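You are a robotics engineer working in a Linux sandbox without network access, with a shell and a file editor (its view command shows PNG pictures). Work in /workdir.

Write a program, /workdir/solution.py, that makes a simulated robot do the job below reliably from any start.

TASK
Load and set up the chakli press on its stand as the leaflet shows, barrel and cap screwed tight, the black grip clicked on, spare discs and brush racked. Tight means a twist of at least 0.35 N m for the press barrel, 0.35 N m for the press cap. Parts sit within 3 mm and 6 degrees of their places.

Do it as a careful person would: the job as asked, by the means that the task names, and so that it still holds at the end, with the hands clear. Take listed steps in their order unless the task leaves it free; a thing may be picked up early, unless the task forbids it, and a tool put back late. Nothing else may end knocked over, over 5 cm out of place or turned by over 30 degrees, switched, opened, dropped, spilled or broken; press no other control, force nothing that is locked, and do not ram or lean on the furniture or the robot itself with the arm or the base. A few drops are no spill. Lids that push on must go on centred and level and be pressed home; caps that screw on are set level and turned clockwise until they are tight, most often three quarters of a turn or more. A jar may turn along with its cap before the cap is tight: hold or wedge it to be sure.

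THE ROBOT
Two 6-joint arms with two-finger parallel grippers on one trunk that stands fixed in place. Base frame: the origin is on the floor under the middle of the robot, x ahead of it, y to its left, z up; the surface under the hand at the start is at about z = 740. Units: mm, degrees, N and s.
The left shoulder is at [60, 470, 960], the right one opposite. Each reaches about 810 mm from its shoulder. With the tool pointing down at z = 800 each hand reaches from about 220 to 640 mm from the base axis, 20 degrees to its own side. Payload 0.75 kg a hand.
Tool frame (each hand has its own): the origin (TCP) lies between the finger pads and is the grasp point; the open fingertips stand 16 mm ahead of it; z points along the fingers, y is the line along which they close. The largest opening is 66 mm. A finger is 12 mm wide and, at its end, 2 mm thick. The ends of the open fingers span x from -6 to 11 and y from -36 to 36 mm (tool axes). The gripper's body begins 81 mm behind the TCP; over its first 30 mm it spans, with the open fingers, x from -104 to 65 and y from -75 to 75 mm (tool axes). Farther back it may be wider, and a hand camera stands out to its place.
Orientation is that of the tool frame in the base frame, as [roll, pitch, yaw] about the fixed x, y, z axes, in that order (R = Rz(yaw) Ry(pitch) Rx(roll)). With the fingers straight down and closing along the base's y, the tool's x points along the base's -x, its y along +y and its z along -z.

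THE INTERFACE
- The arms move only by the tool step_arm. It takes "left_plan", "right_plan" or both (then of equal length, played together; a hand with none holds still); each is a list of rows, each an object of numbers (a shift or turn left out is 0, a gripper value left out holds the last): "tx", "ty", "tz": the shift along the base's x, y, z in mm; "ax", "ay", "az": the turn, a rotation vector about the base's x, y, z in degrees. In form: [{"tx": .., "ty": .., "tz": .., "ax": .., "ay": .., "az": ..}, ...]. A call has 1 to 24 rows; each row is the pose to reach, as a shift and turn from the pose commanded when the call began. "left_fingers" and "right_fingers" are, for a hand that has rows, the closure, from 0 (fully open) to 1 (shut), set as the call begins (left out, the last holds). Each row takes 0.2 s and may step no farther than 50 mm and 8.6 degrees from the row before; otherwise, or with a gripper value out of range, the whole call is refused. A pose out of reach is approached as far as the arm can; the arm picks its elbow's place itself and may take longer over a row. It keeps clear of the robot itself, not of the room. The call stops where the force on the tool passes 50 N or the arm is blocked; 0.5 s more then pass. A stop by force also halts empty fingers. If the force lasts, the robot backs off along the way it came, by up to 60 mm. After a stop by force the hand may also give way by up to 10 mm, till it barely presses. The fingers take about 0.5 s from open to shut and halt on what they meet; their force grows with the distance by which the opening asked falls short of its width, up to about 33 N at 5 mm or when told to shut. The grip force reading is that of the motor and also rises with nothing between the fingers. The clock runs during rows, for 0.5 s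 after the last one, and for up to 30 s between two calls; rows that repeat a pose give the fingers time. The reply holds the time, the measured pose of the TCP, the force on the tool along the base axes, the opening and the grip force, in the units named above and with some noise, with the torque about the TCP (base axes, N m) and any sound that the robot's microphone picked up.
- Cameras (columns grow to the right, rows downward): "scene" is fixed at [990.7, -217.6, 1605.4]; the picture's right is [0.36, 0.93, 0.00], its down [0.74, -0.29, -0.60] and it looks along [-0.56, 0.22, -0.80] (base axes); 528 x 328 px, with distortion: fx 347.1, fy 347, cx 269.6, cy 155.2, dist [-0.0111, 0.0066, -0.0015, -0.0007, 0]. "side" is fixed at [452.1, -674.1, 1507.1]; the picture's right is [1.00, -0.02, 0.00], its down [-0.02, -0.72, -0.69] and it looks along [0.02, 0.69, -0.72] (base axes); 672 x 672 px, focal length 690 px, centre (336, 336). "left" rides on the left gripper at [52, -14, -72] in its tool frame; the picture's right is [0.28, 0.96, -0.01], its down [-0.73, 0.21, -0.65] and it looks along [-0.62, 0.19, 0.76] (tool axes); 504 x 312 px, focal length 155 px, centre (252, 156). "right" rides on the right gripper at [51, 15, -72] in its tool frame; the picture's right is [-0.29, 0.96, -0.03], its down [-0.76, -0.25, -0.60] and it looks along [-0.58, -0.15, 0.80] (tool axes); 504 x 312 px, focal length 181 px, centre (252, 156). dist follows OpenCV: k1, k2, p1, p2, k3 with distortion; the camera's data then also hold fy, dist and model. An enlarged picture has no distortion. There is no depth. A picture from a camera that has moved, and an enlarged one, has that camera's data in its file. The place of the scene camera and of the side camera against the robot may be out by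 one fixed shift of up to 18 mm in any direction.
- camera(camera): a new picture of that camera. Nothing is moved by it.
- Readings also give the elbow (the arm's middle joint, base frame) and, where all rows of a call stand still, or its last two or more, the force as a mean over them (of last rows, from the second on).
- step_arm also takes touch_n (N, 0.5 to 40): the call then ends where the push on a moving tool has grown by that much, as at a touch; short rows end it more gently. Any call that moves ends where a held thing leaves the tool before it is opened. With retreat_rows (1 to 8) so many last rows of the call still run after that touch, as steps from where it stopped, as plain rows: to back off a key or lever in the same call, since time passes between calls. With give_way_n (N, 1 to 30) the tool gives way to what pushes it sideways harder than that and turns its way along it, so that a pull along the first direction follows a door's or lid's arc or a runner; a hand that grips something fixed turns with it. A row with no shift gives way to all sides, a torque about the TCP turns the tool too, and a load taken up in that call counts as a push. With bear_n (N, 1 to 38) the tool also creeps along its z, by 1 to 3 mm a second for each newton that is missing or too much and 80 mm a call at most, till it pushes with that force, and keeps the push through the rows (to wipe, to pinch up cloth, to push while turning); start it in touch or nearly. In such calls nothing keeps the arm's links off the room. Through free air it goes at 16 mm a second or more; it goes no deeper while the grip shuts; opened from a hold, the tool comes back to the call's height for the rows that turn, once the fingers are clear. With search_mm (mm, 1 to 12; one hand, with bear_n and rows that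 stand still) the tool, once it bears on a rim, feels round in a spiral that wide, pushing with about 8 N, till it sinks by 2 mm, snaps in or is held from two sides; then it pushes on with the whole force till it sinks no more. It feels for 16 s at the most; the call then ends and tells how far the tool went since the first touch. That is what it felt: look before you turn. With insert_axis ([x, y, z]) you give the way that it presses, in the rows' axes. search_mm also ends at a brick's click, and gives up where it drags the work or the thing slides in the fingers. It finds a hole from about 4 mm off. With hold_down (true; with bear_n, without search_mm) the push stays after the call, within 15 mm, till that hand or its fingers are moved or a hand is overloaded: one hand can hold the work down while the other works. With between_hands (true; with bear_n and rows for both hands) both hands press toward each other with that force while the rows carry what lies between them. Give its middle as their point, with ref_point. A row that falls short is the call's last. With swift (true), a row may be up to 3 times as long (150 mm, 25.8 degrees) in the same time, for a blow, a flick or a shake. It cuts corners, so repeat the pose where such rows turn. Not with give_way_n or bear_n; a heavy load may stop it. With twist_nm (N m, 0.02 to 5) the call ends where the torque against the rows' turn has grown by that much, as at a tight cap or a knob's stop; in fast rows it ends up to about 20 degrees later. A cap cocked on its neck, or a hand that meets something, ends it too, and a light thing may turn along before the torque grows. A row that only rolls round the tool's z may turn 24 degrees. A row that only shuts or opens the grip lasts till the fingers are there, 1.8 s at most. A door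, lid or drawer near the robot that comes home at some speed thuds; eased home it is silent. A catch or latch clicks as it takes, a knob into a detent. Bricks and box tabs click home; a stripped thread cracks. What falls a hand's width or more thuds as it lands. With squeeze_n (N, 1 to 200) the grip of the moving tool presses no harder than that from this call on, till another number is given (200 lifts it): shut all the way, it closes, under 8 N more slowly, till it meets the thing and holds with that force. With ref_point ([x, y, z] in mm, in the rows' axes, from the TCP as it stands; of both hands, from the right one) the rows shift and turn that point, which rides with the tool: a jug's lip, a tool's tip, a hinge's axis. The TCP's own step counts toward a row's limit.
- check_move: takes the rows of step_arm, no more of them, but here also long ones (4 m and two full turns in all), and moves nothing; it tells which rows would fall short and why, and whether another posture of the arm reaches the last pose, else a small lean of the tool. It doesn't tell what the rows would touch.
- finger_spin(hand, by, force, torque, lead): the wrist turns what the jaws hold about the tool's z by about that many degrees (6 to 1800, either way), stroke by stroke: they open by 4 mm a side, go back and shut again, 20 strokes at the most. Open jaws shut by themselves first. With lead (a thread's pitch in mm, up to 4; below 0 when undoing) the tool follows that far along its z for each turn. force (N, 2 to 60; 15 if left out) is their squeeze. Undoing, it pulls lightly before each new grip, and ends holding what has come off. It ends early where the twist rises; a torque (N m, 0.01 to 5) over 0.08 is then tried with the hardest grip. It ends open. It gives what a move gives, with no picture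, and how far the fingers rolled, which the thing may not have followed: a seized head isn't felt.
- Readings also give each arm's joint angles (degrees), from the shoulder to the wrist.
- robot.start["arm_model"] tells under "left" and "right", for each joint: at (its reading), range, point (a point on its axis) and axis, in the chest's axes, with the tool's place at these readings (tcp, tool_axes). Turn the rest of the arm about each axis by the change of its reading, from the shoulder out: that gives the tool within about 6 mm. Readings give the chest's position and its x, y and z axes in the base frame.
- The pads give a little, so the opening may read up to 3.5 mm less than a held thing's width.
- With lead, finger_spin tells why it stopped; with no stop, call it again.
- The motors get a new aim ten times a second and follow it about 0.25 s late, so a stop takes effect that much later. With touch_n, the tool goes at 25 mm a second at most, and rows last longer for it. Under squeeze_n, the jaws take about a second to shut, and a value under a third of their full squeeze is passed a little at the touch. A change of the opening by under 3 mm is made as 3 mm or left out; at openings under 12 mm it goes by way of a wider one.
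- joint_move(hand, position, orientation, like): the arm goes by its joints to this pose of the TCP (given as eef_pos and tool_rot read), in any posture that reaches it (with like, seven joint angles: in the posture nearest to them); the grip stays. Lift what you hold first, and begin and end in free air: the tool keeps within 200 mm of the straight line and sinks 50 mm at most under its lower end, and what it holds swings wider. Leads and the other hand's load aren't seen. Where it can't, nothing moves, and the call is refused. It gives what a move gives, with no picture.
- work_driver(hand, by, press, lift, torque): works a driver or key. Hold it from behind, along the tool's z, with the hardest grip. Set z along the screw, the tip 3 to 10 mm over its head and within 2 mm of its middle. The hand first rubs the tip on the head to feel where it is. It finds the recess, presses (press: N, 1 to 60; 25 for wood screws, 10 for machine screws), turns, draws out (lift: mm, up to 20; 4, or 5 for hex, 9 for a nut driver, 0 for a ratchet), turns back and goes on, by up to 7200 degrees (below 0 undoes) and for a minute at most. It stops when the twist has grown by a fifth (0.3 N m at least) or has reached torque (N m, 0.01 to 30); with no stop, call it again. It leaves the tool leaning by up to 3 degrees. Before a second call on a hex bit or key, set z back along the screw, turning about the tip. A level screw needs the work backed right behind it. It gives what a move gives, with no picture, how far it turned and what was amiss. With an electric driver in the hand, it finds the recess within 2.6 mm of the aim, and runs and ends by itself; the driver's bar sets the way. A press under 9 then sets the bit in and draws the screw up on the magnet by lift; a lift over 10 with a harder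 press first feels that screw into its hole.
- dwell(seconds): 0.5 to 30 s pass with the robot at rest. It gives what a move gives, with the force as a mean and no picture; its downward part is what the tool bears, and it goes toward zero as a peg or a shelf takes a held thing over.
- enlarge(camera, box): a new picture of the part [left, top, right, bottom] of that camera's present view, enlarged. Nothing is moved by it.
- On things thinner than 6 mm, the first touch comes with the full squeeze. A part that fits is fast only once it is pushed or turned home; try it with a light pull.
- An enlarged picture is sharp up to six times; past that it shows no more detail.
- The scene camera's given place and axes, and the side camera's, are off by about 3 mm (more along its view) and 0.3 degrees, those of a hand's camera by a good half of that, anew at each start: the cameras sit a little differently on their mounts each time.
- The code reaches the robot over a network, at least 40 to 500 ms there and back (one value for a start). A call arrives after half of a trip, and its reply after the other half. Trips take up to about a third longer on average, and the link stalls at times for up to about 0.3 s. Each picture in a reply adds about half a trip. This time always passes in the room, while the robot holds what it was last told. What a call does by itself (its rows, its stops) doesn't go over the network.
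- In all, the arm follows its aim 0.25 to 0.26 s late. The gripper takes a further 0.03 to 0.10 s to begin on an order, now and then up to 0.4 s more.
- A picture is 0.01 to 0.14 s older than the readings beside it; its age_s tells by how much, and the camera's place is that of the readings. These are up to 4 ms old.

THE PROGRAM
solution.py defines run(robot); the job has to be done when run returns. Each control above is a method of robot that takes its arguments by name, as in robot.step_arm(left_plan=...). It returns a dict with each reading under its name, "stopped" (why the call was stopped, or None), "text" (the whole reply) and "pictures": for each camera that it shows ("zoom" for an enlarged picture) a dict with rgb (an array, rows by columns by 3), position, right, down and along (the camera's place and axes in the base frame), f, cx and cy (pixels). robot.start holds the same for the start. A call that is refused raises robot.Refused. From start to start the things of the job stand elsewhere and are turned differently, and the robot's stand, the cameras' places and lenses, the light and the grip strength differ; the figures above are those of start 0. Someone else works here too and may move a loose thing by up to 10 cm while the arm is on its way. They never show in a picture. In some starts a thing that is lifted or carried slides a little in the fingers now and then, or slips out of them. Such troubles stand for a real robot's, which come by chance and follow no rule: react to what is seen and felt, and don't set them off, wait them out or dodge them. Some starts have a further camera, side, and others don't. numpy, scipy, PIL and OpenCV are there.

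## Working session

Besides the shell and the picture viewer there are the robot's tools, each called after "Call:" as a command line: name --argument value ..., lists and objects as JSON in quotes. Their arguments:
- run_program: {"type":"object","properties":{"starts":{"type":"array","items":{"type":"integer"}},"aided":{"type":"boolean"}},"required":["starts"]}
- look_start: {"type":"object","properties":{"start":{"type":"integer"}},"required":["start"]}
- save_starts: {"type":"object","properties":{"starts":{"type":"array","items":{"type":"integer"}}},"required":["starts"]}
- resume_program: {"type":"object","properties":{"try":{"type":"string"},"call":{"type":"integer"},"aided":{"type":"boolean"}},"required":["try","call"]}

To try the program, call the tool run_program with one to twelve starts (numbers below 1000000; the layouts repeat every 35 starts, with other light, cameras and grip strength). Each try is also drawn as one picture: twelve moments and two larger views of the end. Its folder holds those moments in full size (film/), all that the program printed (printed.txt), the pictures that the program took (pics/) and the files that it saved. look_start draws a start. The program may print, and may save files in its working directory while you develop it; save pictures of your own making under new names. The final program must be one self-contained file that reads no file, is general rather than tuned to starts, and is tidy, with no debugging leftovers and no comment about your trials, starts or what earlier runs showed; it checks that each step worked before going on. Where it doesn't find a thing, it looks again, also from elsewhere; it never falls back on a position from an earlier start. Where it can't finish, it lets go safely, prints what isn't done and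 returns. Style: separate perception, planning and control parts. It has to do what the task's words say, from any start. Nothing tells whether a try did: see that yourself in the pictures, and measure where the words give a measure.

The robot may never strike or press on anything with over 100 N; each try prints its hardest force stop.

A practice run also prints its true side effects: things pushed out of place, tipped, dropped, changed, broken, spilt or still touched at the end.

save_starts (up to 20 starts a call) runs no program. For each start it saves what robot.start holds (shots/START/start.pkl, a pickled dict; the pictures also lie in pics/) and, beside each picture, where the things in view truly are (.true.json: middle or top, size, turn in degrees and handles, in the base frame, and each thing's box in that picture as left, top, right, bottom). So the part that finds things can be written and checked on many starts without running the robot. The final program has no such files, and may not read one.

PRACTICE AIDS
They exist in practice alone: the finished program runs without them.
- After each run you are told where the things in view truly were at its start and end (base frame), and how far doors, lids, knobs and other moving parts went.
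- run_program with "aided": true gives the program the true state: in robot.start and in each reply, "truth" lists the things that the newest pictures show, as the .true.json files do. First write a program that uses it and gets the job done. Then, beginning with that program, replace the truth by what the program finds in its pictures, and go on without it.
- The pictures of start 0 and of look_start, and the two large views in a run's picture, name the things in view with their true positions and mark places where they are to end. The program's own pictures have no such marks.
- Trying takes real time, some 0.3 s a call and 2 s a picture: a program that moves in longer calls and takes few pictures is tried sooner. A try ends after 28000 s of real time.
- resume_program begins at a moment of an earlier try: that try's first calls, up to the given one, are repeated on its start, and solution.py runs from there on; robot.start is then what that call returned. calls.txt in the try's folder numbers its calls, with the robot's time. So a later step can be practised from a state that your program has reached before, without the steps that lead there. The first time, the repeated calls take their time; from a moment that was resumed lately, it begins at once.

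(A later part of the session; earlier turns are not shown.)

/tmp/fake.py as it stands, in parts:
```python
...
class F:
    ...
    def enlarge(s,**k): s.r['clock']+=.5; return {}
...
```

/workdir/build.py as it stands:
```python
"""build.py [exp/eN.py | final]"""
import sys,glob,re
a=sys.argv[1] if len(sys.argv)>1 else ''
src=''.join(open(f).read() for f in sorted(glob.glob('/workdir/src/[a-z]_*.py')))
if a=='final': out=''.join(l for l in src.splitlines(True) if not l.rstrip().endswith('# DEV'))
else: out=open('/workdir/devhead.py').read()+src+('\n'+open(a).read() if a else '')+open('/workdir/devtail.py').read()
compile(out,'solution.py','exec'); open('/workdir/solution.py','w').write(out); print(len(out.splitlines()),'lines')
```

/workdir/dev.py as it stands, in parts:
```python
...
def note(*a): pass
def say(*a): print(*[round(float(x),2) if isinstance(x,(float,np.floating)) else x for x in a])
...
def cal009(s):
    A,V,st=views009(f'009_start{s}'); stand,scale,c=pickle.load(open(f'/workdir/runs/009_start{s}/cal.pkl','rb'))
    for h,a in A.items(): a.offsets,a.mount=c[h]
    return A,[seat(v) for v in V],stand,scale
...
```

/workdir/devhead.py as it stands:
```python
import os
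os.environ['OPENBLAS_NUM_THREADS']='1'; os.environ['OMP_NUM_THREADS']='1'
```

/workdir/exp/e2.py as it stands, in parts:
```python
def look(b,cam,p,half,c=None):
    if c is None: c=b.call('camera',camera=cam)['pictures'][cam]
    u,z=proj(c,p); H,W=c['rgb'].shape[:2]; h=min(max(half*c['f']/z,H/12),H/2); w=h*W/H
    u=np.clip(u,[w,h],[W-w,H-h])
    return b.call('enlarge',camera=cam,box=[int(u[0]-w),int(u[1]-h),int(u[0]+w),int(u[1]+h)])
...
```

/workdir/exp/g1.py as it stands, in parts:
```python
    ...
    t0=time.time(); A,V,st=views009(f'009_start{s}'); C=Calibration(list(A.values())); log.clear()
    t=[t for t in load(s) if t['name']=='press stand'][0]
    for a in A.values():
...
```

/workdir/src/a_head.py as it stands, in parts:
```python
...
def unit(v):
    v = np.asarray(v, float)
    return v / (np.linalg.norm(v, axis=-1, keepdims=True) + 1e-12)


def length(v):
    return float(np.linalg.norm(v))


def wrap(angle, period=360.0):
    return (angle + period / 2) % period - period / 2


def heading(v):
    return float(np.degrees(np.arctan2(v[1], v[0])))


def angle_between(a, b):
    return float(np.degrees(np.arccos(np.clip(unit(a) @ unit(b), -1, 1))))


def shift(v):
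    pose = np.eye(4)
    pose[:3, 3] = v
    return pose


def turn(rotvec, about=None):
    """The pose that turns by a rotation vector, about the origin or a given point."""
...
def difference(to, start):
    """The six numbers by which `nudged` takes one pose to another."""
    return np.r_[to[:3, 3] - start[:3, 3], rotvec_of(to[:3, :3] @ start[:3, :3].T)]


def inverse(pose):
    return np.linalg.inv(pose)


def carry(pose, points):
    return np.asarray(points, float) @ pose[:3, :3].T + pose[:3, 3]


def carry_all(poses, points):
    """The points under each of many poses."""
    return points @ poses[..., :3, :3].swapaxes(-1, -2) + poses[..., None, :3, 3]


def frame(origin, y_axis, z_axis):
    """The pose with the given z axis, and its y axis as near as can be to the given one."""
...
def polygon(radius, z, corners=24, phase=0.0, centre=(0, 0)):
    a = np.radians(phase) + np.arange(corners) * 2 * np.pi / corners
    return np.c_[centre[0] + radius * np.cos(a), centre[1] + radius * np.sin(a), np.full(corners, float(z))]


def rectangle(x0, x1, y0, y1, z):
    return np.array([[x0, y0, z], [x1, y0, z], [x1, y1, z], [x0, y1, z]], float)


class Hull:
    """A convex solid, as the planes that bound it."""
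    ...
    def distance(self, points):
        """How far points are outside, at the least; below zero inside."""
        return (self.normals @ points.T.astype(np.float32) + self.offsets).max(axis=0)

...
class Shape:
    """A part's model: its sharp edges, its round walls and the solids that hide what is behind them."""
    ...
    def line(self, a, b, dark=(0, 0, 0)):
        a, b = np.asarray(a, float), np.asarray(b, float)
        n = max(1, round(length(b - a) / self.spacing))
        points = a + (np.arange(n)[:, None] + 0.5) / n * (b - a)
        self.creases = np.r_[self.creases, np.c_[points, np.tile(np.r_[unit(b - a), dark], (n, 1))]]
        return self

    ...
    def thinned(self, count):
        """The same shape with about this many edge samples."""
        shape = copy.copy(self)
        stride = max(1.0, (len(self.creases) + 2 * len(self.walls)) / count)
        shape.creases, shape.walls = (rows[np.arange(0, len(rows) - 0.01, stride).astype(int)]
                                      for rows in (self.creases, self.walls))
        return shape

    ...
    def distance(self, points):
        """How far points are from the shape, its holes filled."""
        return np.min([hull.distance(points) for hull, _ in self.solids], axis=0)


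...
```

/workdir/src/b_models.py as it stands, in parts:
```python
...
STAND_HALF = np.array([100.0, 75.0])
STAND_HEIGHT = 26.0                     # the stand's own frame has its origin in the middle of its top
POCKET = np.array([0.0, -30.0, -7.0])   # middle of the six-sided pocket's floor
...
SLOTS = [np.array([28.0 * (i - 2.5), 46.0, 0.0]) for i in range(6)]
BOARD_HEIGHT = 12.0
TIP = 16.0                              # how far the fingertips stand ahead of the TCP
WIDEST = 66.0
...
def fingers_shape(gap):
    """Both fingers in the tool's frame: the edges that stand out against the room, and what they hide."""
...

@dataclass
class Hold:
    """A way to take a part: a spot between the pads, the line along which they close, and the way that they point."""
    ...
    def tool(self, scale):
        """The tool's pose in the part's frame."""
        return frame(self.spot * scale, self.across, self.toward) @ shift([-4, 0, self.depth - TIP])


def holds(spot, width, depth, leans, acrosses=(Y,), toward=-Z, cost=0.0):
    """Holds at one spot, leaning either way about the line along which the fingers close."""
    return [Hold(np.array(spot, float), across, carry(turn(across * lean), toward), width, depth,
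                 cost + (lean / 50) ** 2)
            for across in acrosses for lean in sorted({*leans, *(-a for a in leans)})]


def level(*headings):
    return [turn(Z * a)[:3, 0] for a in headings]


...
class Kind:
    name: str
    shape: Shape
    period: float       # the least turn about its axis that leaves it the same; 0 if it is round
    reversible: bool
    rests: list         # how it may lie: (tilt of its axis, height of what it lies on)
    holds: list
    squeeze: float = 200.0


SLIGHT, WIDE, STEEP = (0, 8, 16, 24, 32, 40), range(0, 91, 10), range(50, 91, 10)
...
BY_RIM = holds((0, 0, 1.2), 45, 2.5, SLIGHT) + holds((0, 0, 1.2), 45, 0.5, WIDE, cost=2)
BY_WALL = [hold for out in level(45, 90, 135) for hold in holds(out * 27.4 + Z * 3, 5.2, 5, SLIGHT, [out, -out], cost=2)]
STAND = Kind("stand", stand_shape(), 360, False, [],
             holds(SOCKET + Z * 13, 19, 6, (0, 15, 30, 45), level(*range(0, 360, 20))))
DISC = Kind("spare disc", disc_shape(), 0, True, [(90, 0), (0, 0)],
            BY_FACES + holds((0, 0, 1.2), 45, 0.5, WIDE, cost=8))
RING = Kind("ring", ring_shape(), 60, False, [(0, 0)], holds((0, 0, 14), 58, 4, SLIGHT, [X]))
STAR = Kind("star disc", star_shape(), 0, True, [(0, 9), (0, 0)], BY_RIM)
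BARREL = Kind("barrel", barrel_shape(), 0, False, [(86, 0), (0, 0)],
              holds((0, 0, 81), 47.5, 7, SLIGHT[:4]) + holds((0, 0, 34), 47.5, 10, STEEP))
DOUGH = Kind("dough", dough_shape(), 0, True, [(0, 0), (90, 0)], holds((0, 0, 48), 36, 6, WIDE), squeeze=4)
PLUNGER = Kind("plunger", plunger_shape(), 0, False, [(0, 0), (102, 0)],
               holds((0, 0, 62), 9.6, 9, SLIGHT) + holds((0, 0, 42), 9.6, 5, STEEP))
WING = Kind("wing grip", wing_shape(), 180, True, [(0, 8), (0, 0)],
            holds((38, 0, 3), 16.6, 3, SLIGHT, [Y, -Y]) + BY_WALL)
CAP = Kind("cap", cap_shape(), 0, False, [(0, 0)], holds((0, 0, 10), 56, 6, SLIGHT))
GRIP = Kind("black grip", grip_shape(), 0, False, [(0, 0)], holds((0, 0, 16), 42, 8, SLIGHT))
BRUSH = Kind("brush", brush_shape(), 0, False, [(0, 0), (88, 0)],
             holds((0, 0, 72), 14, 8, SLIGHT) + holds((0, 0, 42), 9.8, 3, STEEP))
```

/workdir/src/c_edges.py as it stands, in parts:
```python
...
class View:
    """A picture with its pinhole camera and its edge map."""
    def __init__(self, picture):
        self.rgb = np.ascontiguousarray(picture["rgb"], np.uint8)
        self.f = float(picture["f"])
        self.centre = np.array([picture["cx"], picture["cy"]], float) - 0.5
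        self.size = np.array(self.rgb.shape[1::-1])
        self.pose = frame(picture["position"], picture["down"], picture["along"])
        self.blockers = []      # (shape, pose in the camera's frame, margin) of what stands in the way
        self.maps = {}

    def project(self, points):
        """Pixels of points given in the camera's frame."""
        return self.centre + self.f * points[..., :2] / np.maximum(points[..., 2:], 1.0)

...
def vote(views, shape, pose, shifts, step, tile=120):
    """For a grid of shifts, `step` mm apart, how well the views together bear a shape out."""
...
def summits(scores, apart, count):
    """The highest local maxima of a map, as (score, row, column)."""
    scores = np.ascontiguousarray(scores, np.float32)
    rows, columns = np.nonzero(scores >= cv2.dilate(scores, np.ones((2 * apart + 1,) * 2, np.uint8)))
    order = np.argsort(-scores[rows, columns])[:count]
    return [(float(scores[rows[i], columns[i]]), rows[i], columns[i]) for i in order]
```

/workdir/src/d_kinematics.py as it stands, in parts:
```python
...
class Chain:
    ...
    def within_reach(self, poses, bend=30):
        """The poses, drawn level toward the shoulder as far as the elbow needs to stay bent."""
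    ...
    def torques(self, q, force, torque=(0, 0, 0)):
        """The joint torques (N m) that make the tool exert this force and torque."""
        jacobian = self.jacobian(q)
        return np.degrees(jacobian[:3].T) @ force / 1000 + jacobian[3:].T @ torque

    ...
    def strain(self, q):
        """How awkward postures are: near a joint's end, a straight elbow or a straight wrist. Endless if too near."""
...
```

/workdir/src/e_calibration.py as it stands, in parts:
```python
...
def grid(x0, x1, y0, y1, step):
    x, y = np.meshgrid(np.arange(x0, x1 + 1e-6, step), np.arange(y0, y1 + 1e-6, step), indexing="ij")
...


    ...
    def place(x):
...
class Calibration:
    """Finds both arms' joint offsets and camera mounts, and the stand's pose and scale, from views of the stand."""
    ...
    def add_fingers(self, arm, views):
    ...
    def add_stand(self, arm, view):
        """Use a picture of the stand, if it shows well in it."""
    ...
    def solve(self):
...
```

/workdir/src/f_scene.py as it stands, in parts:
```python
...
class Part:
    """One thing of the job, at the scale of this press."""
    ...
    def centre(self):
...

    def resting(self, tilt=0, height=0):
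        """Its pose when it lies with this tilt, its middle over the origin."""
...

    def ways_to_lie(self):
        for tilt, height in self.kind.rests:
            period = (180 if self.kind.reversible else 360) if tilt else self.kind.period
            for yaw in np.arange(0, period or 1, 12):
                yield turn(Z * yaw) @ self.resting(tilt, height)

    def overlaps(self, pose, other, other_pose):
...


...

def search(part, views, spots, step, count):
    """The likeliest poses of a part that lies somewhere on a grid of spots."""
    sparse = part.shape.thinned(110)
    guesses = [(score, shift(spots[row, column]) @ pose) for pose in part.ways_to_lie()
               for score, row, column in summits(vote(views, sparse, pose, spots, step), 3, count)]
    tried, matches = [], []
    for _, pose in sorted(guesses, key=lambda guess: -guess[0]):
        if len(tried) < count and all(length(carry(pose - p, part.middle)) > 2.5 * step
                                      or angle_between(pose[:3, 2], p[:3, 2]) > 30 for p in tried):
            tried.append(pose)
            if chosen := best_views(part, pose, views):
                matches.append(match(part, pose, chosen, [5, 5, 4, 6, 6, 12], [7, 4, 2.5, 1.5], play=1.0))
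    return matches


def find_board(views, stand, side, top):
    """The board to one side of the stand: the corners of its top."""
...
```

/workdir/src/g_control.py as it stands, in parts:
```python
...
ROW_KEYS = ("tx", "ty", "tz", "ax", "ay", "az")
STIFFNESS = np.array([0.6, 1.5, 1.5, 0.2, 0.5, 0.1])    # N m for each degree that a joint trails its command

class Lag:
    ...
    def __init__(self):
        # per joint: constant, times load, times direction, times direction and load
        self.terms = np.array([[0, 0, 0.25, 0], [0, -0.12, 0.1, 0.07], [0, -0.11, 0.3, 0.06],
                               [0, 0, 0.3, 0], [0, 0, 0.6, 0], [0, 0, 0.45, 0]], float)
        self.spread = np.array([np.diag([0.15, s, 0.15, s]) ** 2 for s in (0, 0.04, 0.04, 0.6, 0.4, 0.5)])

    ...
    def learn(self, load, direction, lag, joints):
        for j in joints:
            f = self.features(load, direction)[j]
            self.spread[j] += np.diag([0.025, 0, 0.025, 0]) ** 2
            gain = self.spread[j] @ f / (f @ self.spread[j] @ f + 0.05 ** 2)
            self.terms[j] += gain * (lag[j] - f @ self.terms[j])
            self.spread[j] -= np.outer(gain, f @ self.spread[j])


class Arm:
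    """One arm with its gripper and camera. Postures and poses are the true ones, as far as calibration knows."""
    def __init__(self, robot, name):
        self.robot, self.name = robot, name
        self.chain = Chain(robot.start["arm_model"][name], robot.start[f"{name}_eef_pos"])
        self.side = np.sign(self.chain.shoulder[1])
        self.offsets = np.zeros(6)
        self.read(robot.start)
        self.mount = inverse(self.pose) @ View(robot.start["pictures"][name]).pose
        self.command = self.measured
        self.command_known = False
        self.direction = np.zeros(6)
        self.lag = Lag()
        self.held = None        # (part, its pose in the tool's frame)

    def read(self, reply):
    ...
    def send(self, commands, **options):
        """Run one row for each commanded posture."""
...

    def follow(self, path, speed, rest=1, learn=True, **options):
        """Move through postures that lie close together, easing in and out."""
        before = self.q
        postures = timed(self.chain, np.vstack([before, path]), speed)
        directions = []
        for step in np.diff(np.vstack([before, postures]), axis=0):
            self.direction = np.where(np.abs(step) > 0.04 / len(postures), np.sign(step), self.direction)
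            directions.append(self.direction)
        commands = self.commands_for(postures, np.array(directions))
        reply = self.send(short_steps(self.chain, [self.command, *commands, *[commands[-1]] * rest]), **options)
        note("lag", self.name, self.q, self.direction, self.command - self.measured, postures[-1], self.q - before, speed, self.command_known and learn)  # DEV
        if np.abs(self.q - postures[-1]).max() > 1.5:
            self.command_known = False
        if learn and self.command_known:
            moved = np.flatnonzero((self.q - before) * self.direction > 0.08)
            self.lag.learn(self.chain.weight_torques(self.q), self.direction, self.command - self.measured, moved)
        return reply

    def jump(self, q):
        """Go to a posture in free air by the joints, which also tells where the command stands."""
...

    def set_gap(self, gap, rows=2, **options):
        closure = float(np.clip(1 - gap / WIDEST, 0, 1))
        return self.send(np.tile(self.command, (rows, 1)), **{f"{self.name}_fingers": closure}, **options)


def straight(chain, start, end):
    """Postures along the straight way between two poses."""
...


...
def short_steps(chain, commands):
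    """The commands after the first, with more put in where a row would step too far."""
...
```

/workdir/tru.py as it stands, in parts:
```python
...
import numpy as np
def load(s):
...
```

View /workdir/v/a.jpg

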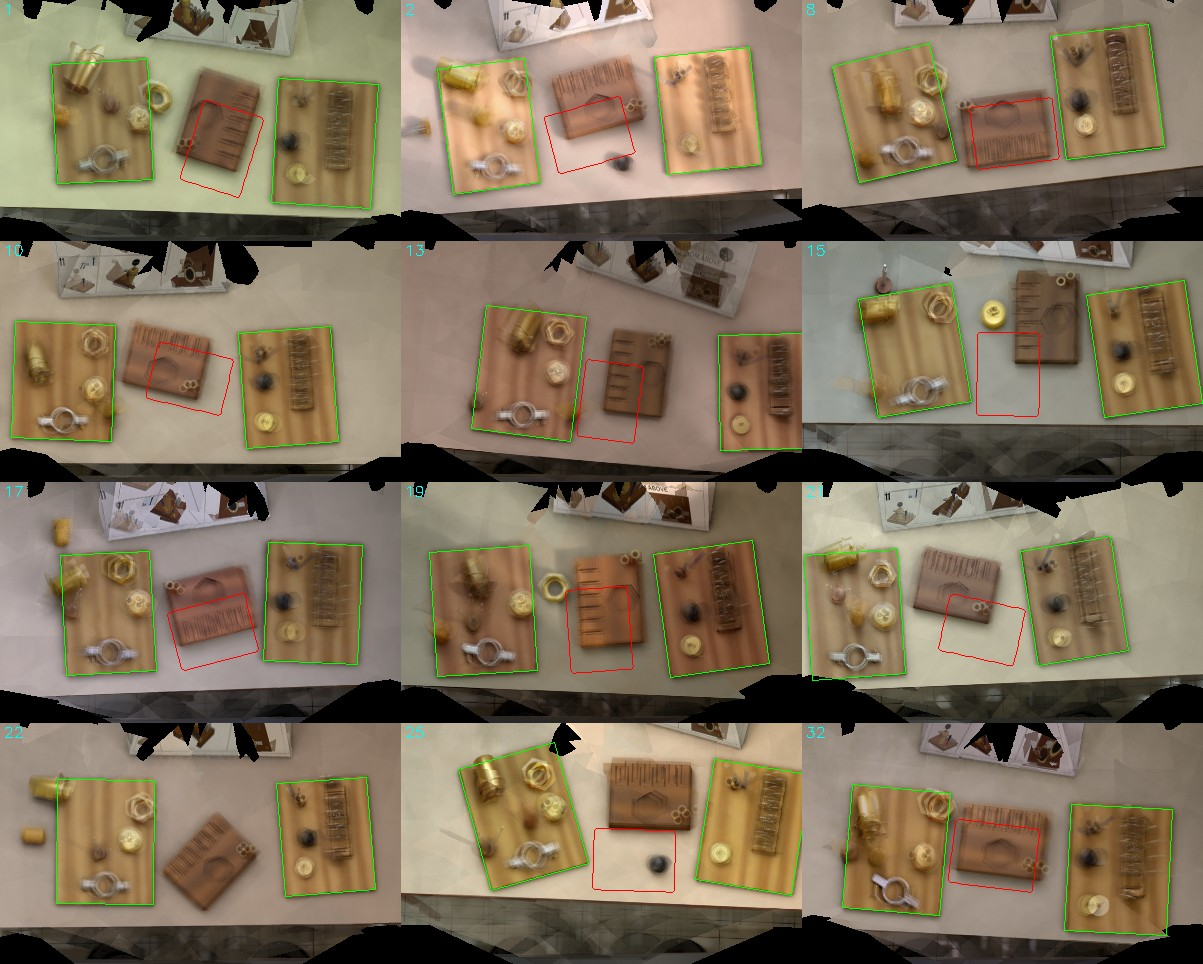

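```bash
cd /workdir && python - <<'E'
import re
p='src/f_scene.py'; s=open(p).read()
s=s.replace('''    def ways_to_lie(self):
        for tilt, height in self.kind.rests:
            period = (180 if self.kind.reversible else 360) if tilt else self.kind.period
            for yaw in np.arange(0, period or 1, 12):
                yield turn(Z * yaw) @ self.resting(tilt, height)
''','''    def ways_to_lie(self, usual_only):
        for tilt, height in self.kind.rests[:1 if usual_only else None]:
            period = (180 if self.kind.reversible else 360) if tilt else self.kind.period
            for yaw in np.arange(0, period or 1, 12):
                yield turn(Z * yaw) @ self.resting(tilt, height)

    def settled(self, pose):
        """A pose that is nearly one of rest, made exactly so."""
        for tilt, _ in self.kind.rests:
            for wanted in (tilt, 180 - tilt)[:1 + self.kind.reversible]:
                excess = angle_between(pose[:3, 2], Z) - wanted
                if abs(excess) < 3:
                    return turn(unit(np.cross(pose[:3, 2], Z)) * excess, carry(pose, self.middle)) @ pose
        return pose

    def offset(self, pose, other):
        """How far apart two poses of this part are, in mm and in degrees, its symmetries aside."""
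        tilt = angle_between(pose[:3, 2], other[:3, 2])
        angle = min(tilt, 180 - tilt) if self.kind.reversible else tilt
        if self.kind.period:
            angle = min(length(difference(alike, other)[3:]) for alike in pose @ self.symmetries)
        return length(carry(pose - other, self.middle)), angle

    def solids(self):
        return [carry(self.pose, hull.corners) for hull, _ in self.shape.solids]
''')
s=s.replace('''def search(part, views, spots, step, count):
    """The likeliest poses of a part that lies somewhere on a grid of spots."""
    sparse = part.shape.thinned(110)
    guesses = [(score, shift(spots[row, column]) @ pose) for pose in part.ways_to_lie()
               for score, row, column in summits(vote(views, sparse, pose, spots, step), 3, count)]''','''def search(part, poses, views, spots, step, count):
    """The likeliest places of a part that lies, in one of these poses, somewhere on a grid of spots."""
    sparse = part.shape.thinned(100)
    guesses = [(score, shift(spots[row, column]) @ pose) for pose in poses
               for score, row, column in summits(vote(views, sparse, pose, spots, step, 160), 3, count)]''')
s+='''

def find_table_edge(views, height, things):
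    """The table's near edge, as a pose whose x axis points onto the table. `things` are points known to be on it."""
    shape = Shape(8).line(-Y * 400, Y * 400)
    shape.solids.append((Hull(rectangle(1, 2, -400, 400, -2), rectangle(1, 2, -400, 400, -1)), None))
    edges = []
    for yaw in np.arange(-14, 14.1, 0.5):
        pose = turn(Z * yaw)
        nearest = carry(inverse(pose), things)[:, 0].min()
        spots = grid(nearest - 120, nearest + 10, 0, 0, 3) + Z * height
        edges += [(score, shift(spots[row, 0]) @ pose)
                  for score, row, _ in summits(vote(views, shape, pose, spots, 4, 900), 2, 1)]
    score, pose = max(edges, key=lambda edge: edge[0])
    say("table edge", score, pose[0, 3], heading(pose[:, 0]))  # DEV
    return pose if score > 0.55 else shift([things[:, 0].min(), 0, height])


class Scene:
    """What is known of the table and of everything on it."""

    def __init__(self, stand_pose, scale):
        self.scale = scale
        self.stand = Part(STAND, scale)
        self.stand.pose = stand_pose
        self.table = stand_pose[2, 3] - STAND_HEIGHT * scale
        self.parts = [Part(kind, scale) for kind in
                      [DISC] * len(SLOTS) + [RING, STAR, BARREL, DOUGH, PLUNGER, WING, CAP, GRIP, BRUSH]]
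        self.boards, self.holders, self.edge = [], [], None

    def part(self, kind):
        return next(part for part in self.parts if part.kind is kind)

    def known(self, *but):
        return [part for part in [self.stand, *self.parts] if part.pose is not None and part not in but]

    def move_stand(self, pose):
        change = pose @ inverse(self.stand.pose)
        for part in self.known():
            if part.mounted or part is self.stand:
                part.pose = change @ part.pose

    def chart(self, views):
        """Find the boards and the table's edge."""
        self.boards = [find_board(views, self.stand.pose, side, self.table + BOARD_HEIGHT) for side in (1, -1)]
        self.edge = find_table_edge(views, self.table, np.vstack(self.boards + self.stand.solids()))

    def note_holders(self):
        """Mark the room that the rack, blocks and holder take under and beside the parts that came on them."""
        for part in self.known(self.stand):
            radius, height = part.kind.holder
            if radius:
                self.holders.append(polygon(radius, self.table + BOARD_HEIGHT + height, 12, centre=part.centre))

    def ground(self, spots):
        """The spots, set on the table or on a board."""
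        spots = spots * [1, 1, 0] + Z * self.table
        for board in self.boards:
            inside = Hull(board, board - Z * 30).distance(spots.reshape(-1, 3)) < 0
            spots[inside.reshape(spots.shape[:-1]), 2] = self.table + BOARD_HEIGHT
        return spots

    def recognise(self, views, area=(220, 720, -600, 620), step=5):
        """Look in the pictures for the parts whose place is not known; first as they usually lie, then any way."""
        spots = self.ground(grid(*area, step))
        for usual_only, least in ((True, 0.55), (False, 0.45)):
            missing = [part for part in self.parts if part.pose is None]
            offers = []
            for part in {part.name: part for part in missing}.values():
                count = 5 + 3 * sum(other.kind is part.kind for other in self.parts)
                offers += [(found, part.kind) for found in
                           search(part, part.ways_to_lie(usual_only), views, spots, step, count) if found.score > least]
            for found, kind in sorted(offers, key=lambda offer: -offer[0].evidence):
                part = next((part for part in missing if part.kind is kind and part.pose is None), None)
                if part and not any(part.overlaps(found.pose, other, other.pose) for other in self.known()):
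                    part.pose = part.settled(found.pose)
                    say("found", part.name, part.centre, part.pose[:3, 2], found.score, found.shown)  # DEV
'''
open(p,'w').write(s)
p='src/b_models.py'; s=open(p).read()
s=s.replace("    squeeze: float = 200.0\n","    squeeze: float = 200.0\n    holder: tuple = (0, 0)      # radius and height of the room taken by what it is first found on\n")
s=s.replace("WIDE, cost=8))","WIDE, cost=8), holder=(36, 9))").replace("[(0, 9), (0, 0)], BY_RIM)","[(0, 9), (0, 0)], BY_RIM, holder=(14, 6))")
s=s.replace("[Y, -Y]) + BY_WALL)","[Y, -Y]) + BY_WALL, holder=(62, 3))").replace("9.8, 3, STEEP))","9.8, 3, STEEP), holder=(32, 21))")
s=s.replace("@dataclass\nclass Kind","@dataclass(eq=False)\nclass Kind")
open(p,'w').write(s)
E
git mv 2>/dev/null; mv src/g_control.py src/h_control.py
cat > src/g_planning.py <<'E'


# ============================================================================ planning

def box_points(x0, x1, y0, y1, z0, z1, step=16):
    axes = [np.linspace(a, b, int((b - a) / step) + 2) for a, b in ((x0, x1), (y0, y1), (z0, z1))]
    points = np.stack(np.meshgrid(*axes), axis=-1).reshape(-1, 3)
    return points[((points == [x0, y0, z0]) | (points == [x1, y1, z1])).any(axis=1)]


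@functools.lru_cache(maxsize=80)
def hand_points(gap, side):
    """Points all over a hand with its fingers and camera, in the tool's frame."""
    fingers = [(x, sign * (gap / 2 + y), TIP - back) for sign in (1, -1)
               for back in (0, 5, 10, 16, 23, 31, 40, 50, 60, 70, 85)
               for x in np.linspace(max(-0.6 - 0.36 * back, -26), 30 if back > 50 else 9 + 0.21 * back, 2 + back // 20)
               for y in (0.09 * back, min(1 + 0.44 * back, 29))]
    return np.vstack([fingers, box_points(-39, 39, -79, 79, -108, -77), box_points(-108, -46, -26, 26, -150, -85),
                      box_points(34, 69, -11 * side - 20, -11 * side + 20, -95, -56),
                      box_points(-50, 50, -50, 50, -245, -108, 25)])


class Relief:
    """The height of all that stands on the table, on a grid, spread sideways by each of some margins."""

    CELL, CORNER, SIZE = 2.0, np.array([60.0, -800.0]), (440, 800)
    MARGINS = (2, 6, 16)

    def __init__(self, scene, *without):
        self.heights = np.full(self.SIZE, scene.table, np.float32)
        solids = scene.boards + scene.holders + [solid for part in scene.known(*without) for solid in part.solids()]
        for corners in sorted(solids, key=lambda corners: corners[:, 2].max()):
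            outline = cv2.convexHull(np.stack(self.cells(corners)[::-1], axis=1))
            cv2.fillConvexPoly(self.heights, outline, float(corners[:, 2].max()))
        self.spread = [cv2.dilate(self.heights, self.disk(margin)) for margin in self.MARGINS]
        if scene.boards:
            self.spread[1:] = np.maximum(self.spread[1:], self.leaflet(scene))

    def cells(self, points):
        cells = ((points[..., :2] - self.CORNER) / self.CELL + 0.5).astype(np.int32)
        return cells[..., 0].clip(0, self.SIZE[0] - 1), cells[..., 1].clip(0, self.SIZE[1] - 1)

    def disk(self, radius):
        return cv2.getStructuringElement(cv2.MORPH_ELLIPSE, (2 * round(radius / self.CELL) + 1,) * 2)

    def leaflet(self, scene):
        """A slope that covers the leaflet, which leans back behind the boards."""
        x, y = np.indices(self.SIZE, np.float32) * self.CELL + self.CORNER[:, None, None]
        foot = np.mean([board[:, 0].max() for board in scene.boards]) + 20
        between = np.abs(y - np.vstack(scene.boards)[:, 1].mean()) < 280
        return scene.table + np.clip(x - foot, 0, 260) * between

    def overlap(self, points, margin):
        """How far each set of points has to rise to be clear of the relief with that margin (an index)."""
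        return (self.spread[margin][self.cells(points)] - points[..., 2]).max(axis=-1)

    def crowding(self, points):
        """A cost for each set of points that comes near the relief; endless where it cuts in."""
        tight, near, wide = (self.overlap(points, margin) for margin in range(3))
        return np.where(tight > 0.5, np.inf, np.clip(near + 2, 0, 5) * 0.5 + np.clip(wide + 4, 0, 15) * 0.06)

    def flat_spots(self, spots, radius):
        """Those spots round which the surface is bare and level."""
        cells = self.cells(spots)
        high, low = (spread(self.heights, self.disk(radius))[cells] for spread in (cv2.dilate, cv2.erode))
        return spots[(high - low < 0.5) & (np.abs(high - spots[:, 2]) < 2.9)]


def opening(hold, scale):
    return min(WIDEST, hold.width * scale + (12 if hold.width < 6 else 20))


@dataclass
class Move:
    """One pick and place. `grasp` is the tool's pose in the part's frame; a `stopover` is a place on the way."""
    cost: float
    arm: object = None
    hold: Hold = None
    grasp: np.ndarray = None
    stopover: np.ndarray = None


class Planner:
    """Chooses arms, holds, stopovers and ways through the air."""

    def __init__(self, scene, arms):
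        self.scene, self.arms = scene, arms

    @staticmethod
    def tool_costs(arm, tools, gap, relief):
        """What it costs an arm to bring its tool down to each of these poses."""
        chain = arm.chain
        above = chain.within_reach(shift(Z * 30) @ tools, 5)
        costs = (chain.strain(chain.solve(tools)) + chain.strain(chain.solve(above))) / 2
        costs += (np.degrees(np.arccos(np.clip(-tools[..., 2, 2], -1, 1))) / 45) ** 2
        costs += np.where(np.abs(tools[..., 2, 1]) > 0.3, np.inf, 0)
        able = np.isfinite(costs)
        if relief is not None and able.any():
            costs[able] += relief.crowding(carry_all(tools[able], hand_points(round(gap), arm.side)))
        return costs

    def hold_costs(self, part, pose, relief):
        """The costs of having a part at a pose, by arm, hold and symmetry of the part."""
        return np.array([[self.tool_costs(arm, pose @ part.symmetries @ hold.tool(part.scale),
                                          opening(hold, part.scale), relief) + hold.cost / 2
                          for hold in part.kind.holds] for arm in self.arms])

    def best_move(self, part, picks, places, stopover=None):
        costs = picks + places.min(axis=-1, keepdims=True)
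        arm, hold, symmetry = np.unravel_index(costs.argmin(), costs.shape)
        hold = part.kind.holds[hold]
        return Move(costs.min(), self.arms[arm], hold, part.symmetries[symmetry] @ hold.tool(part.scale), stopover)

    def move(self, part, goal):
        """The next move that brings a part to a pose: straight there or, where that is much better, to a stopover."""
        relief = Relief(self.scene, part)
        picks, places = (self.hold_costs(part, pose, relief) for pose in (part.pose, goal))
        best = self.best_move(part, picks, places)

        def by_way_of(stopover, obstacles):
            there = self.hold_costs(part, stopover, obstacles)
            move = self.best_move(part, picks, there, stopover)
            move.cost += self.best_move(part, there, places).cost + 3
            return move

        if best.cost > 6:
            handy = sorted(self.stopovers(part, relief), key=lambda stopover: by_way_of(stopover, None).cost)[:5]
            best = min([best] + [by_way_of(stopover, relief) for stopover in handy], key=lambda move: move.cost)
        return best

    def stopovers(self, part, relief):
        """Free places where a part can be stood: for a spare disc, the empty slots."""
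        scene = self.scene
        if part.kind is DISC:
            seats = [scene.stand.pose @ disc_seat(slot, scene.scale) for slot in SLOTS]
            return [seat for seat in seats
                    if all(length(other.centre - carry(seat, part.middle)) > 10 for other in scene.known())]
        spots = scene.ground(grid(260, 560, -400, 400, 12)).reshape(-1, 3)
        radius = np.linalg.norm(part.shape.corners[:, :2], axis=1).max() + 10
        spots = relief.flat_spots(spots[carry(inverse(scene.edge), spots)[:, 0] > radius + 25], radius)
        chosen = []
        for spot in sorted(spots, key=lambda spot: abs(spot[1]) + 0.5 * spot[0]):
            if all(length(spot - other) > 55 for other in chosen):
                chosen.append(spot)
        return [shift(spot) @ turn(Z * yaw) @ part.resting() for spot in chosen[:14]
                for yaw in np.arange(0, part.kind.period or 1, 60)]

    def stand_cost(self, pose):
        """How badly the stand stands for the work: one hand must come straight over the press, the other near it."""
        def distances(point):
            return [length((carry(pose, point * self.scene.scale) - arm.chain.shoulder)[:2]) for arm in self.arms]
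        near, far = sorted(distances(POCKET))
        cost = (max(near - 525, 0) / 12) ** 2 + (max(far - 570, 0) / 35) ** 2
        for part, slot in zip(self.scene.parts, SLOTS):
            if part.pose is not None and not part.mounted:
                cost += (max(distances(slot)[int(part.centre[1] * self.arms[0].side < 0)] - 570, 0) / 80) ** 2
        return cost

    def stand_shift(self):
        """The best shift of the stand along the table, and the loose parts that are in its way."""
        scene = self.scene
        loose = [part for part in scene.known(scene.stand) if not part.mounted]
        x, y = STAND_HALF * scene.scale
        rim = carry(scene.stand.pose, box_points(-x, x, -y, y, 0, 0, 10))
        relief = Relief(scene, *scene.known())
        room = cv2.distanceTransform((relief.heights < scene.table + 1).astype(np.uint8), cv2.DIST_L2, 5) * relief.CELL
        options = [(self.stand_cost(scene.stand.pose) - 2, np.zeros(3), [])]
        for move in grid(-260, 20, -140, 140, 10).reshape(-1, 3):
            way = rim + np.linspace(0, 1, 12)[:, None, None] * move
            gaps = room[relief.cells(way)].min(axis=1)
            if gaps.min() < min(gaps[0] - 1, 10) or carry(inverse(scene.edge), way[-1])[:, 0].min() < 12:
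                continue
            swept = Hull(way[0] + Z * 200, way[-1] + Z * 200, way[0] - Z * 50, way[-1] - Z * 50)
            blockers = [part for part in loose if swept.distance(np.vstack(part.solids())).min() < 5]
            cost = self.stand_cost(shift(move) @ scene.stand.pose) + length(move) / 70 + 4 * len(blockers)
            options.append((cost + 12 / (gaps[-1] + 1), move, blockers))
        return min(options, key=lambda option: option[0])[1:]

    def route(self, arm, goal, clearance=14):
        """Postures that lead an arm to a pose: up as far as needed, across by the joints, and down."""
        chain = arm.chain
        ends = np.array([arm.q, chain.solve(goal)])
        postures = np.linspace(*ends, int(np.abs(np.diff(ends, axis=0) / [1.5, 2, 2, 4, 3, 6]).max()) + 2)
        poses = chain.pose(postures)
        points = hand_points(round(arm.gap), arm.side)
        if arm.load:
            points = np.r_[points, carry(inverse(arm.grasp), arm.load.shape.thinned(150).creases[:, :3])]
        lifts = Relief(self.scene, arm.load).overlap(carry_all(poses, points), 2) + clearance
        apart = np.abs(np.subtract.outer(*[np.arange(len(lifts))] * 2))
        poses[:, 2, 3] += np.maximum((lifts - 6 * np.maximum(apart - 2, 0)).max(axis=1), 0)
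        lifted = chain.solve(chain.within_reach(poses, 22))
        lifted = np.clip(postures + wrap(lifted - postures), chain.low + 3, chain.high - 3)
        return np.vstack([straight(chain, arm.pose, poses[0]), lifted, straight(chain, poses[-1], goal)])


def disc_seat(slot, scale):
    return shift((slot + Z * 6.5) * scale) @ turn(Y * 90) @ shift(-Z * 1.2 * scale)


DOWN = turn(Y * 180)
SIGHT = turn(-Y * 13)[:3, 2]    # in the tool's frame, the middle of the hand camera's free view


def viewpoint(arm, point, distance, yaw=0.0, lean=0.0):
    """A pose of the tool from which its camera sees a point; it leans outward as far as the arm's reach asks."""
    outward = turn(Z * heading(point - arm.chain.shoulder))
    poses = np.array([shift(point) @ outward @ turn(-Y * (lean + more)) @ turn(Z * yaw) @ DOWN
                      @ shift(-arm.mount[:3, 3] - SIGHT * distance) for more in range(-15, 70, 3)])
    costs = arm.chain.strain(arm.chain.solve(poses)) + np.abs(np.arange(-15, 70, 3)) / 6
    return poses[costs.argmin()] if np.isfinite(costs.min()) else None


def parking(arm):
    outward = turn(Z * 20 * arm.side)
    return shift(arm.chain.shoulder + carry(outward, [300, 0, 40])) @ outward @ DOWN
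E
cat > exp/g4.py <<'E'
import sys; sys.path.insert(0,'/workdir')
import dev
from dev import *
import tru
for s in map(int,sys.argv[1:]):
    A,V,stand,scale=cal009(s); SV=[v for v in V if v.tag=='survey']; t0=time.process_time()
    dev.say=lambda *a: None if a[0]=='found' else print(s,*a)
    sc=Scene(stand,scale); sc.chart(SV); t1=time.process_time(); sc.recognise(SV); sc.note_holders(); t2=time.process_time()
    T=tru.load(s); C=np.array([t['centre'] for t in T]); off=[t for t in T if t['name']=='press stand'][0]['centre']-sc.stand.centre
    bad=[(p.name,p.pose is not None and p.centre) for p in sc.parts if p.pose is None or np.linalg.norm(C-off-p.centre,axis=1).min()>8 or p.name.split()[0].replace('spare','steel') not in T[np.linalg.norm(C-p.centre,axis=1).argmin()]['name']]
    print(s,f'{t1-t0:.0f}s {t2-t1:.0f}s',bad,flush=True)
    pickle.dump((sc.boards,sc.edge,[p.pose for p in sc.parts]),open(f'runs/009_start{s}/scene.pkl','wb'))
E
(python exp/g4.py 1 2 8 10 13 15 & python exp/g4.py 17 19 21 22 25 32; wait)
```

```text
1 table edge 0.722037672996521 227.13208010935148 -2.0
1 3s 28s [('spare disc', array([306.42, 166.88, 762.54])), ('spare disc', array([302.48, 227.25, 759.38]))]
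17 table edge 0.7523325085639954 239.71662660189577 2.0
17 3s 32s []
2 table edge 0.733138382434845 254.72506850118646 4.0
2 3s 41s []
19 table edge 0.6784738302230835 231.90009834813156 -2.0
19 3s 39s [('brush', array([ 657.98, -151.03,  753.33]))]
8 table edge 0.7729441523551941 286.52313867271994 6.5
8 3s 27s [('spare disc', array([335.15, 194.29, 755.26])), ('spare disc', array([ 288.61, -480.08,  758.38]))]
21 table edge 0.7490596771240234 257.97435397647024 2.5
21 2s 30s [('spare disc', array([ 494.42, -590.98,  769.25]))]
22 table edge 0.7693864703178406 254.0412814635343 1.0
22 3s 30s []
10 table edge 0.7402853965759277 202.91267997995163 0.0
10 3s 38s []
25 table edge 0.7906343340873718 315.05826076731523 -2.5
25 3s 25s [('spare disc', array([334.47, 586.47, 759.63]))]
13 table edge 0.6526983976364136 206.53330596830196 -5.0
13 3s 29s [('spare disc', array([ 240.37, -499.75,  756.82])), ('black grip', array([ 377.97, -343.38,  751.61]))]
32 table edge 0.7148444652557373 225.10617742759376 -3.0000000000000004
32 3s 26s []
15 table edge 0.7906913161277771 302.8670948201071 0.0
15 2s 26s [('spare disc', array([330.17, 212.52, 753.87])), ('black grip', array([ 477.05, -300.56,  751.83]))]
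```

```bash
cd /workdir && python - <<'E'
p='src/h_control.py'; s=open(p).read()
s=s.replace("np.array([0.6, 1.5, 1.5, 0.2, 0.5, 0.1])    #","np.array([0.6, 1.5, 1.5, 0.5, 1.0, 2.0])    #")
s=s.replace('''        self.terms = np.array([[0, 0, 0.25, 0], [0, -0.12, 0.1, 0.07], [0, -0.11, 0.3, 0.06],
                               [0, 0, 0.3, 0], [0, 0, 0.6, 0], [0, 0, 0.45, 0]], float)
        self.spread = np.array([np.diag([0.15, s, 0.15, s]) ** 2 for s in (0, 0.04, 0.04, 0.6, 0.4, 0.5)])''','''        self.terms = np.array([[0, 0, 0.12, 0], [0, -0.13, 0.28, 0.056], [0, -0.10, 0, 0.07],
                               [0, -0.8, 0, 0], [0, -0.55, 0.11, 0], [0, 0, 0.08, 0]], float)
        self.spread = np.array([np.diag([0.08, s, 0.08, s]) ** 2 for s in (0, 0.02, 0.02, 0.3, 0.2, 0.3)])''')
s=s.replace("np.diag([0.025, 0, 0.025, 0])","np.diag([0.004, 0, 0.004, 0])").replace("+ 0.05 ** 2)","+ 0.22 ** 2)").replace(".max() > 1.5:",".max() > 3.5:")
s=s.replace("        self.held = None        # (part, its pose in the tool's frame)\n","        self.load = self.grasp = None   # the part in the hand, and the tool's pose in that part's frame\n")
s=s.replace('''        self.mount = inverse(self.pose) @ View(robot.start["pictures"][name]).pose
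''','''        self.lens = View(robot.start["pictures"][name])
        self.mount = inverse(self.pose) @ self.lens.pose
''')
s=s.replace('''    def follow(self, path, speed, rest=1, learn=True, **options):
        """Move through postures that lie close together, easing in and out."""''','''    def follow(self, path, speed, rest=1, learn=True, push=None, **options):
        """Move through postures that lie close together, easing in and out. `push` is a force to exert."""''')
s=s.replace('''        reply = self.send(short_steps(''','''        if push is not None:
            commands, learn = commands + self.chain.torques(postures[-1], push) / STIFFNESS, False
        reply = self.send(short_steps(''')
s=s.replace('''    def set_gap(self''','''    def look(self, points=None, margin=0):
        """A picture by the hand's camera, enlarged to what lies within a margin (mm) of some points."""
        camera, size = self.pose @ self.mount, self.lens.size
        middle, half = size / 2, size / 2
        if points is not None:
            seen = carry(inverse(camera), np.reshape(points, (-1, 3)))
            pixels = self.lens.project(np.r_[seen + (X + Y) * margin, seen - (X + Y) * margin]).clip(0, size)
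            half = size / 2 * max((np.ptp(pixels, axis=0) / size).max(), 1 / 5)
            middle = np.clip((pixels.min(axis=0) + pixels.max(axis=0)) / 2, half, size - half)
        box = np.r_[middle - half, middle + half].round().astype(int).tolist()
        view = View(self.robot.enlarge(camera=self.name, box=box)["pictures"]["zoom"])
        view.joints, view.gap = self.measured, self.gap
        return self.seat(view)

    def seat(self, view):
        """Give one of this arm's pictures its camera's pose, as well as that is known now."""
        view.pose = self.chain.pose(view.joints + self.offsets) @ self.mount
        view.blockers = [(fingers_shape(round(view.gap)), inverse(self.mount), 1.0)]
        return view

    def set_gap(self''')
open(p,'w').write(s)
p='src/c_edges.py'; s=open(p).read()
s=s.replace("        self.maps = {}\n","        self.joints = self.gap = None   # the readings of the arm that took it\n        self.maps = {}\n")
open(p,'w').write(s)
E
cat > src/i_looking.py <<'E'


# ============================================================================ control: moving and looking

class Mishap(Exception):
    """Something went otherwise than planned; the step can be tried again."""


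class Stuck(Exception):
    """The job cannot go on."""


class Scout:
    """Moves the hands through free air and keeps the scene up to date with their cameras."""

    def __init__(self, robot):
        self.arms = [Arm(robot, name) for name in ("left", "right")]
        self.scene = self.planner = self.active = None

    def travel(self, arm, goal, speed=200, **options):
        """Bring a tool to a pose, with the other arm out of the way."""
        if self.active not in (None, arm):
            self.park()
        self.active = arm
        path = self.planner.route(arm, goal) if self.planner else np.linspace(arm.q, arm.chain.solve(goal), 20)
        return arm.follow(path, speed, **options)

    def park(self):
        if self.active:
            arm = self.active
            self.travel(arm, parking(arm))
            arm.jump(arm.chain.solve(parking(arm)))
            self.active = None

    def view_from(self, arm, pose, points=None, margin=0):
        self.travel(arm, pose)
        return arm.look(points, margin)

    def get_bearings(self):
        """Calibrate both arms on the stand, then find everything else."""
        for arm in self.arms:
            arm.jump(arm.chain.solve(parking(arm)))
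        for _ in range(3):
            calibration = Calibration(self.arms)
            if all(self.calibrate(arm, calibration) for arm in self.arms):
                break
        else:
            raise Stuck("the stand was not found")
        note("cal", calibration.stand, calibration.scale, {a.name: (a.offsets, a.mount) for a in self.arms})  # DEV
        views = self.survey()
        self.scene = Scene(calibration.stand, calibration.scale)
        self.scene.chart(views)
        self.scene.recognise(views)
        self.scene.note_holders()
        self.planner = Planner(self.scene, self.arms)
        note("scene", self.scene.boards, self.scene.edge, [p.pose for p in self.scene.parts])  # DEV

    def calibrate(self, arm, calibration):
        def add_view(point, distance, yaw, lean, margin):
            pose = viewpoint(arm, point, distance, yaw, lean)
            return pose is not None and calibration.add_stand(arm, self.view_from(arm, pose, point, margin))

        self.travel(arm, shift([480, arm.side * 400, 930]) @ DOWN)
        views = []
        for gap in (20, WIDEST):
            arm.set_gap(gap)
            views.append(arm.look(arm.pose[:3, 3], gap / 2 + 14))
        calibration.add_fingers(arm, views)
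        for y, yaw in ((0, 40), (120, 0), (-120, 70)):
            if calibration.stand is None:
                add_view(np.array([460, y, TABLE_ROUGHLY]), 380, yaw * arm.side, 0, 190)
        if calibration.stand is None:
            return False
        stations = [(400, 0, 40), (260, 0, 0), (240, 80, 0), (240, 155, 0), (230, 0, 30), (240, -80, 0), (240, -155, 0)]
        return sum(add_view(calibration.stand[:3, 3], *station, 115) for station in stations) >= 5

    def survey(self, yaw=0):
        """Pictures of the whole table from above."""
        views = []
        for arm in sorted(self.arms, key=lambda arm: arm is not self.active):
            for y, rows in ((140, (280, 400, 520, 640)), (420, (640, 520, 400, 280))):
                for x in rows:
                    spot = np.array([x, y * arm.side, TABLE_ROUGHLY + 20])
                    pose = viewpoint(arm, spot, 360, yaw - heading(spot - arm.chain.shoulder))
                    if pose is not None:
                        views.append(self.view_from(arm, pose, spot, 135))
        return views
E
cat > exp/e6.py <<'E'
def run(robot):
    s=Scout(robot); s.get_bearings(); s.park()
E
python build.py exp/e6.py; cat /tmp/fake.py
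```

```text
1637 lines
import sys,os; sys.path.insert(0,'/workdir'); os.chdir('/workdir')
import pickle; from tru import load
import solution as S, numpy as np
from scipy.spatial.transform import Rotation as Rot
class F:
    Refused=KeyError
    def __init__(s):
        s.start=pickle.load(open('/workdir/shots/10/start.pkl','rb')); s.start['truth']=load(10); s.r={k:v for k,v in s.start.items() if k!='pictures'}
        s.c={h:S.Chain(s.start['arm_model'][h],s.start[h+'_eef_pos']) for h in('left','right')}; s.P={}
    def set(s,h,P):
        s.P[h]=P; s.r[h+'_eef_pos']=P[:3,3]; s.r[h+'_tool_rot']=Rot.from_matrix(P[:3,:3]).as_euler('xyz',True); q=s.c[h].solve(P); s.r[h+'_joint angles']=np.insert(q*s.c[h].signs,2,0)
        if not s.c[h].strain(q)<9: print('strain',q)
        return s.r
    def joint_move(s,hand,position,orientation,like):
        P=S.shift(position);P[:3,:3]=Rot.from_euler('xyz',orientation,True).as_matrix(); return s.set(hand,P)
    def step_arm(s,**k):
        h='left' if 'left_plan' in k else 'right'; s.r['clock']+=.8+.2*len(k[h+'_plan']); return s.set(h,S.nudged(s.P[h],np.array(list(k[h+'_plan'][-1].values()))))
    def camera(s,**k): return {}
    def enlarge(s,**k): s.r['clock']+=.5; return {}
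f=F(); os.chdir('/tmp'); S.run(f); print(f.r['clock'])
```

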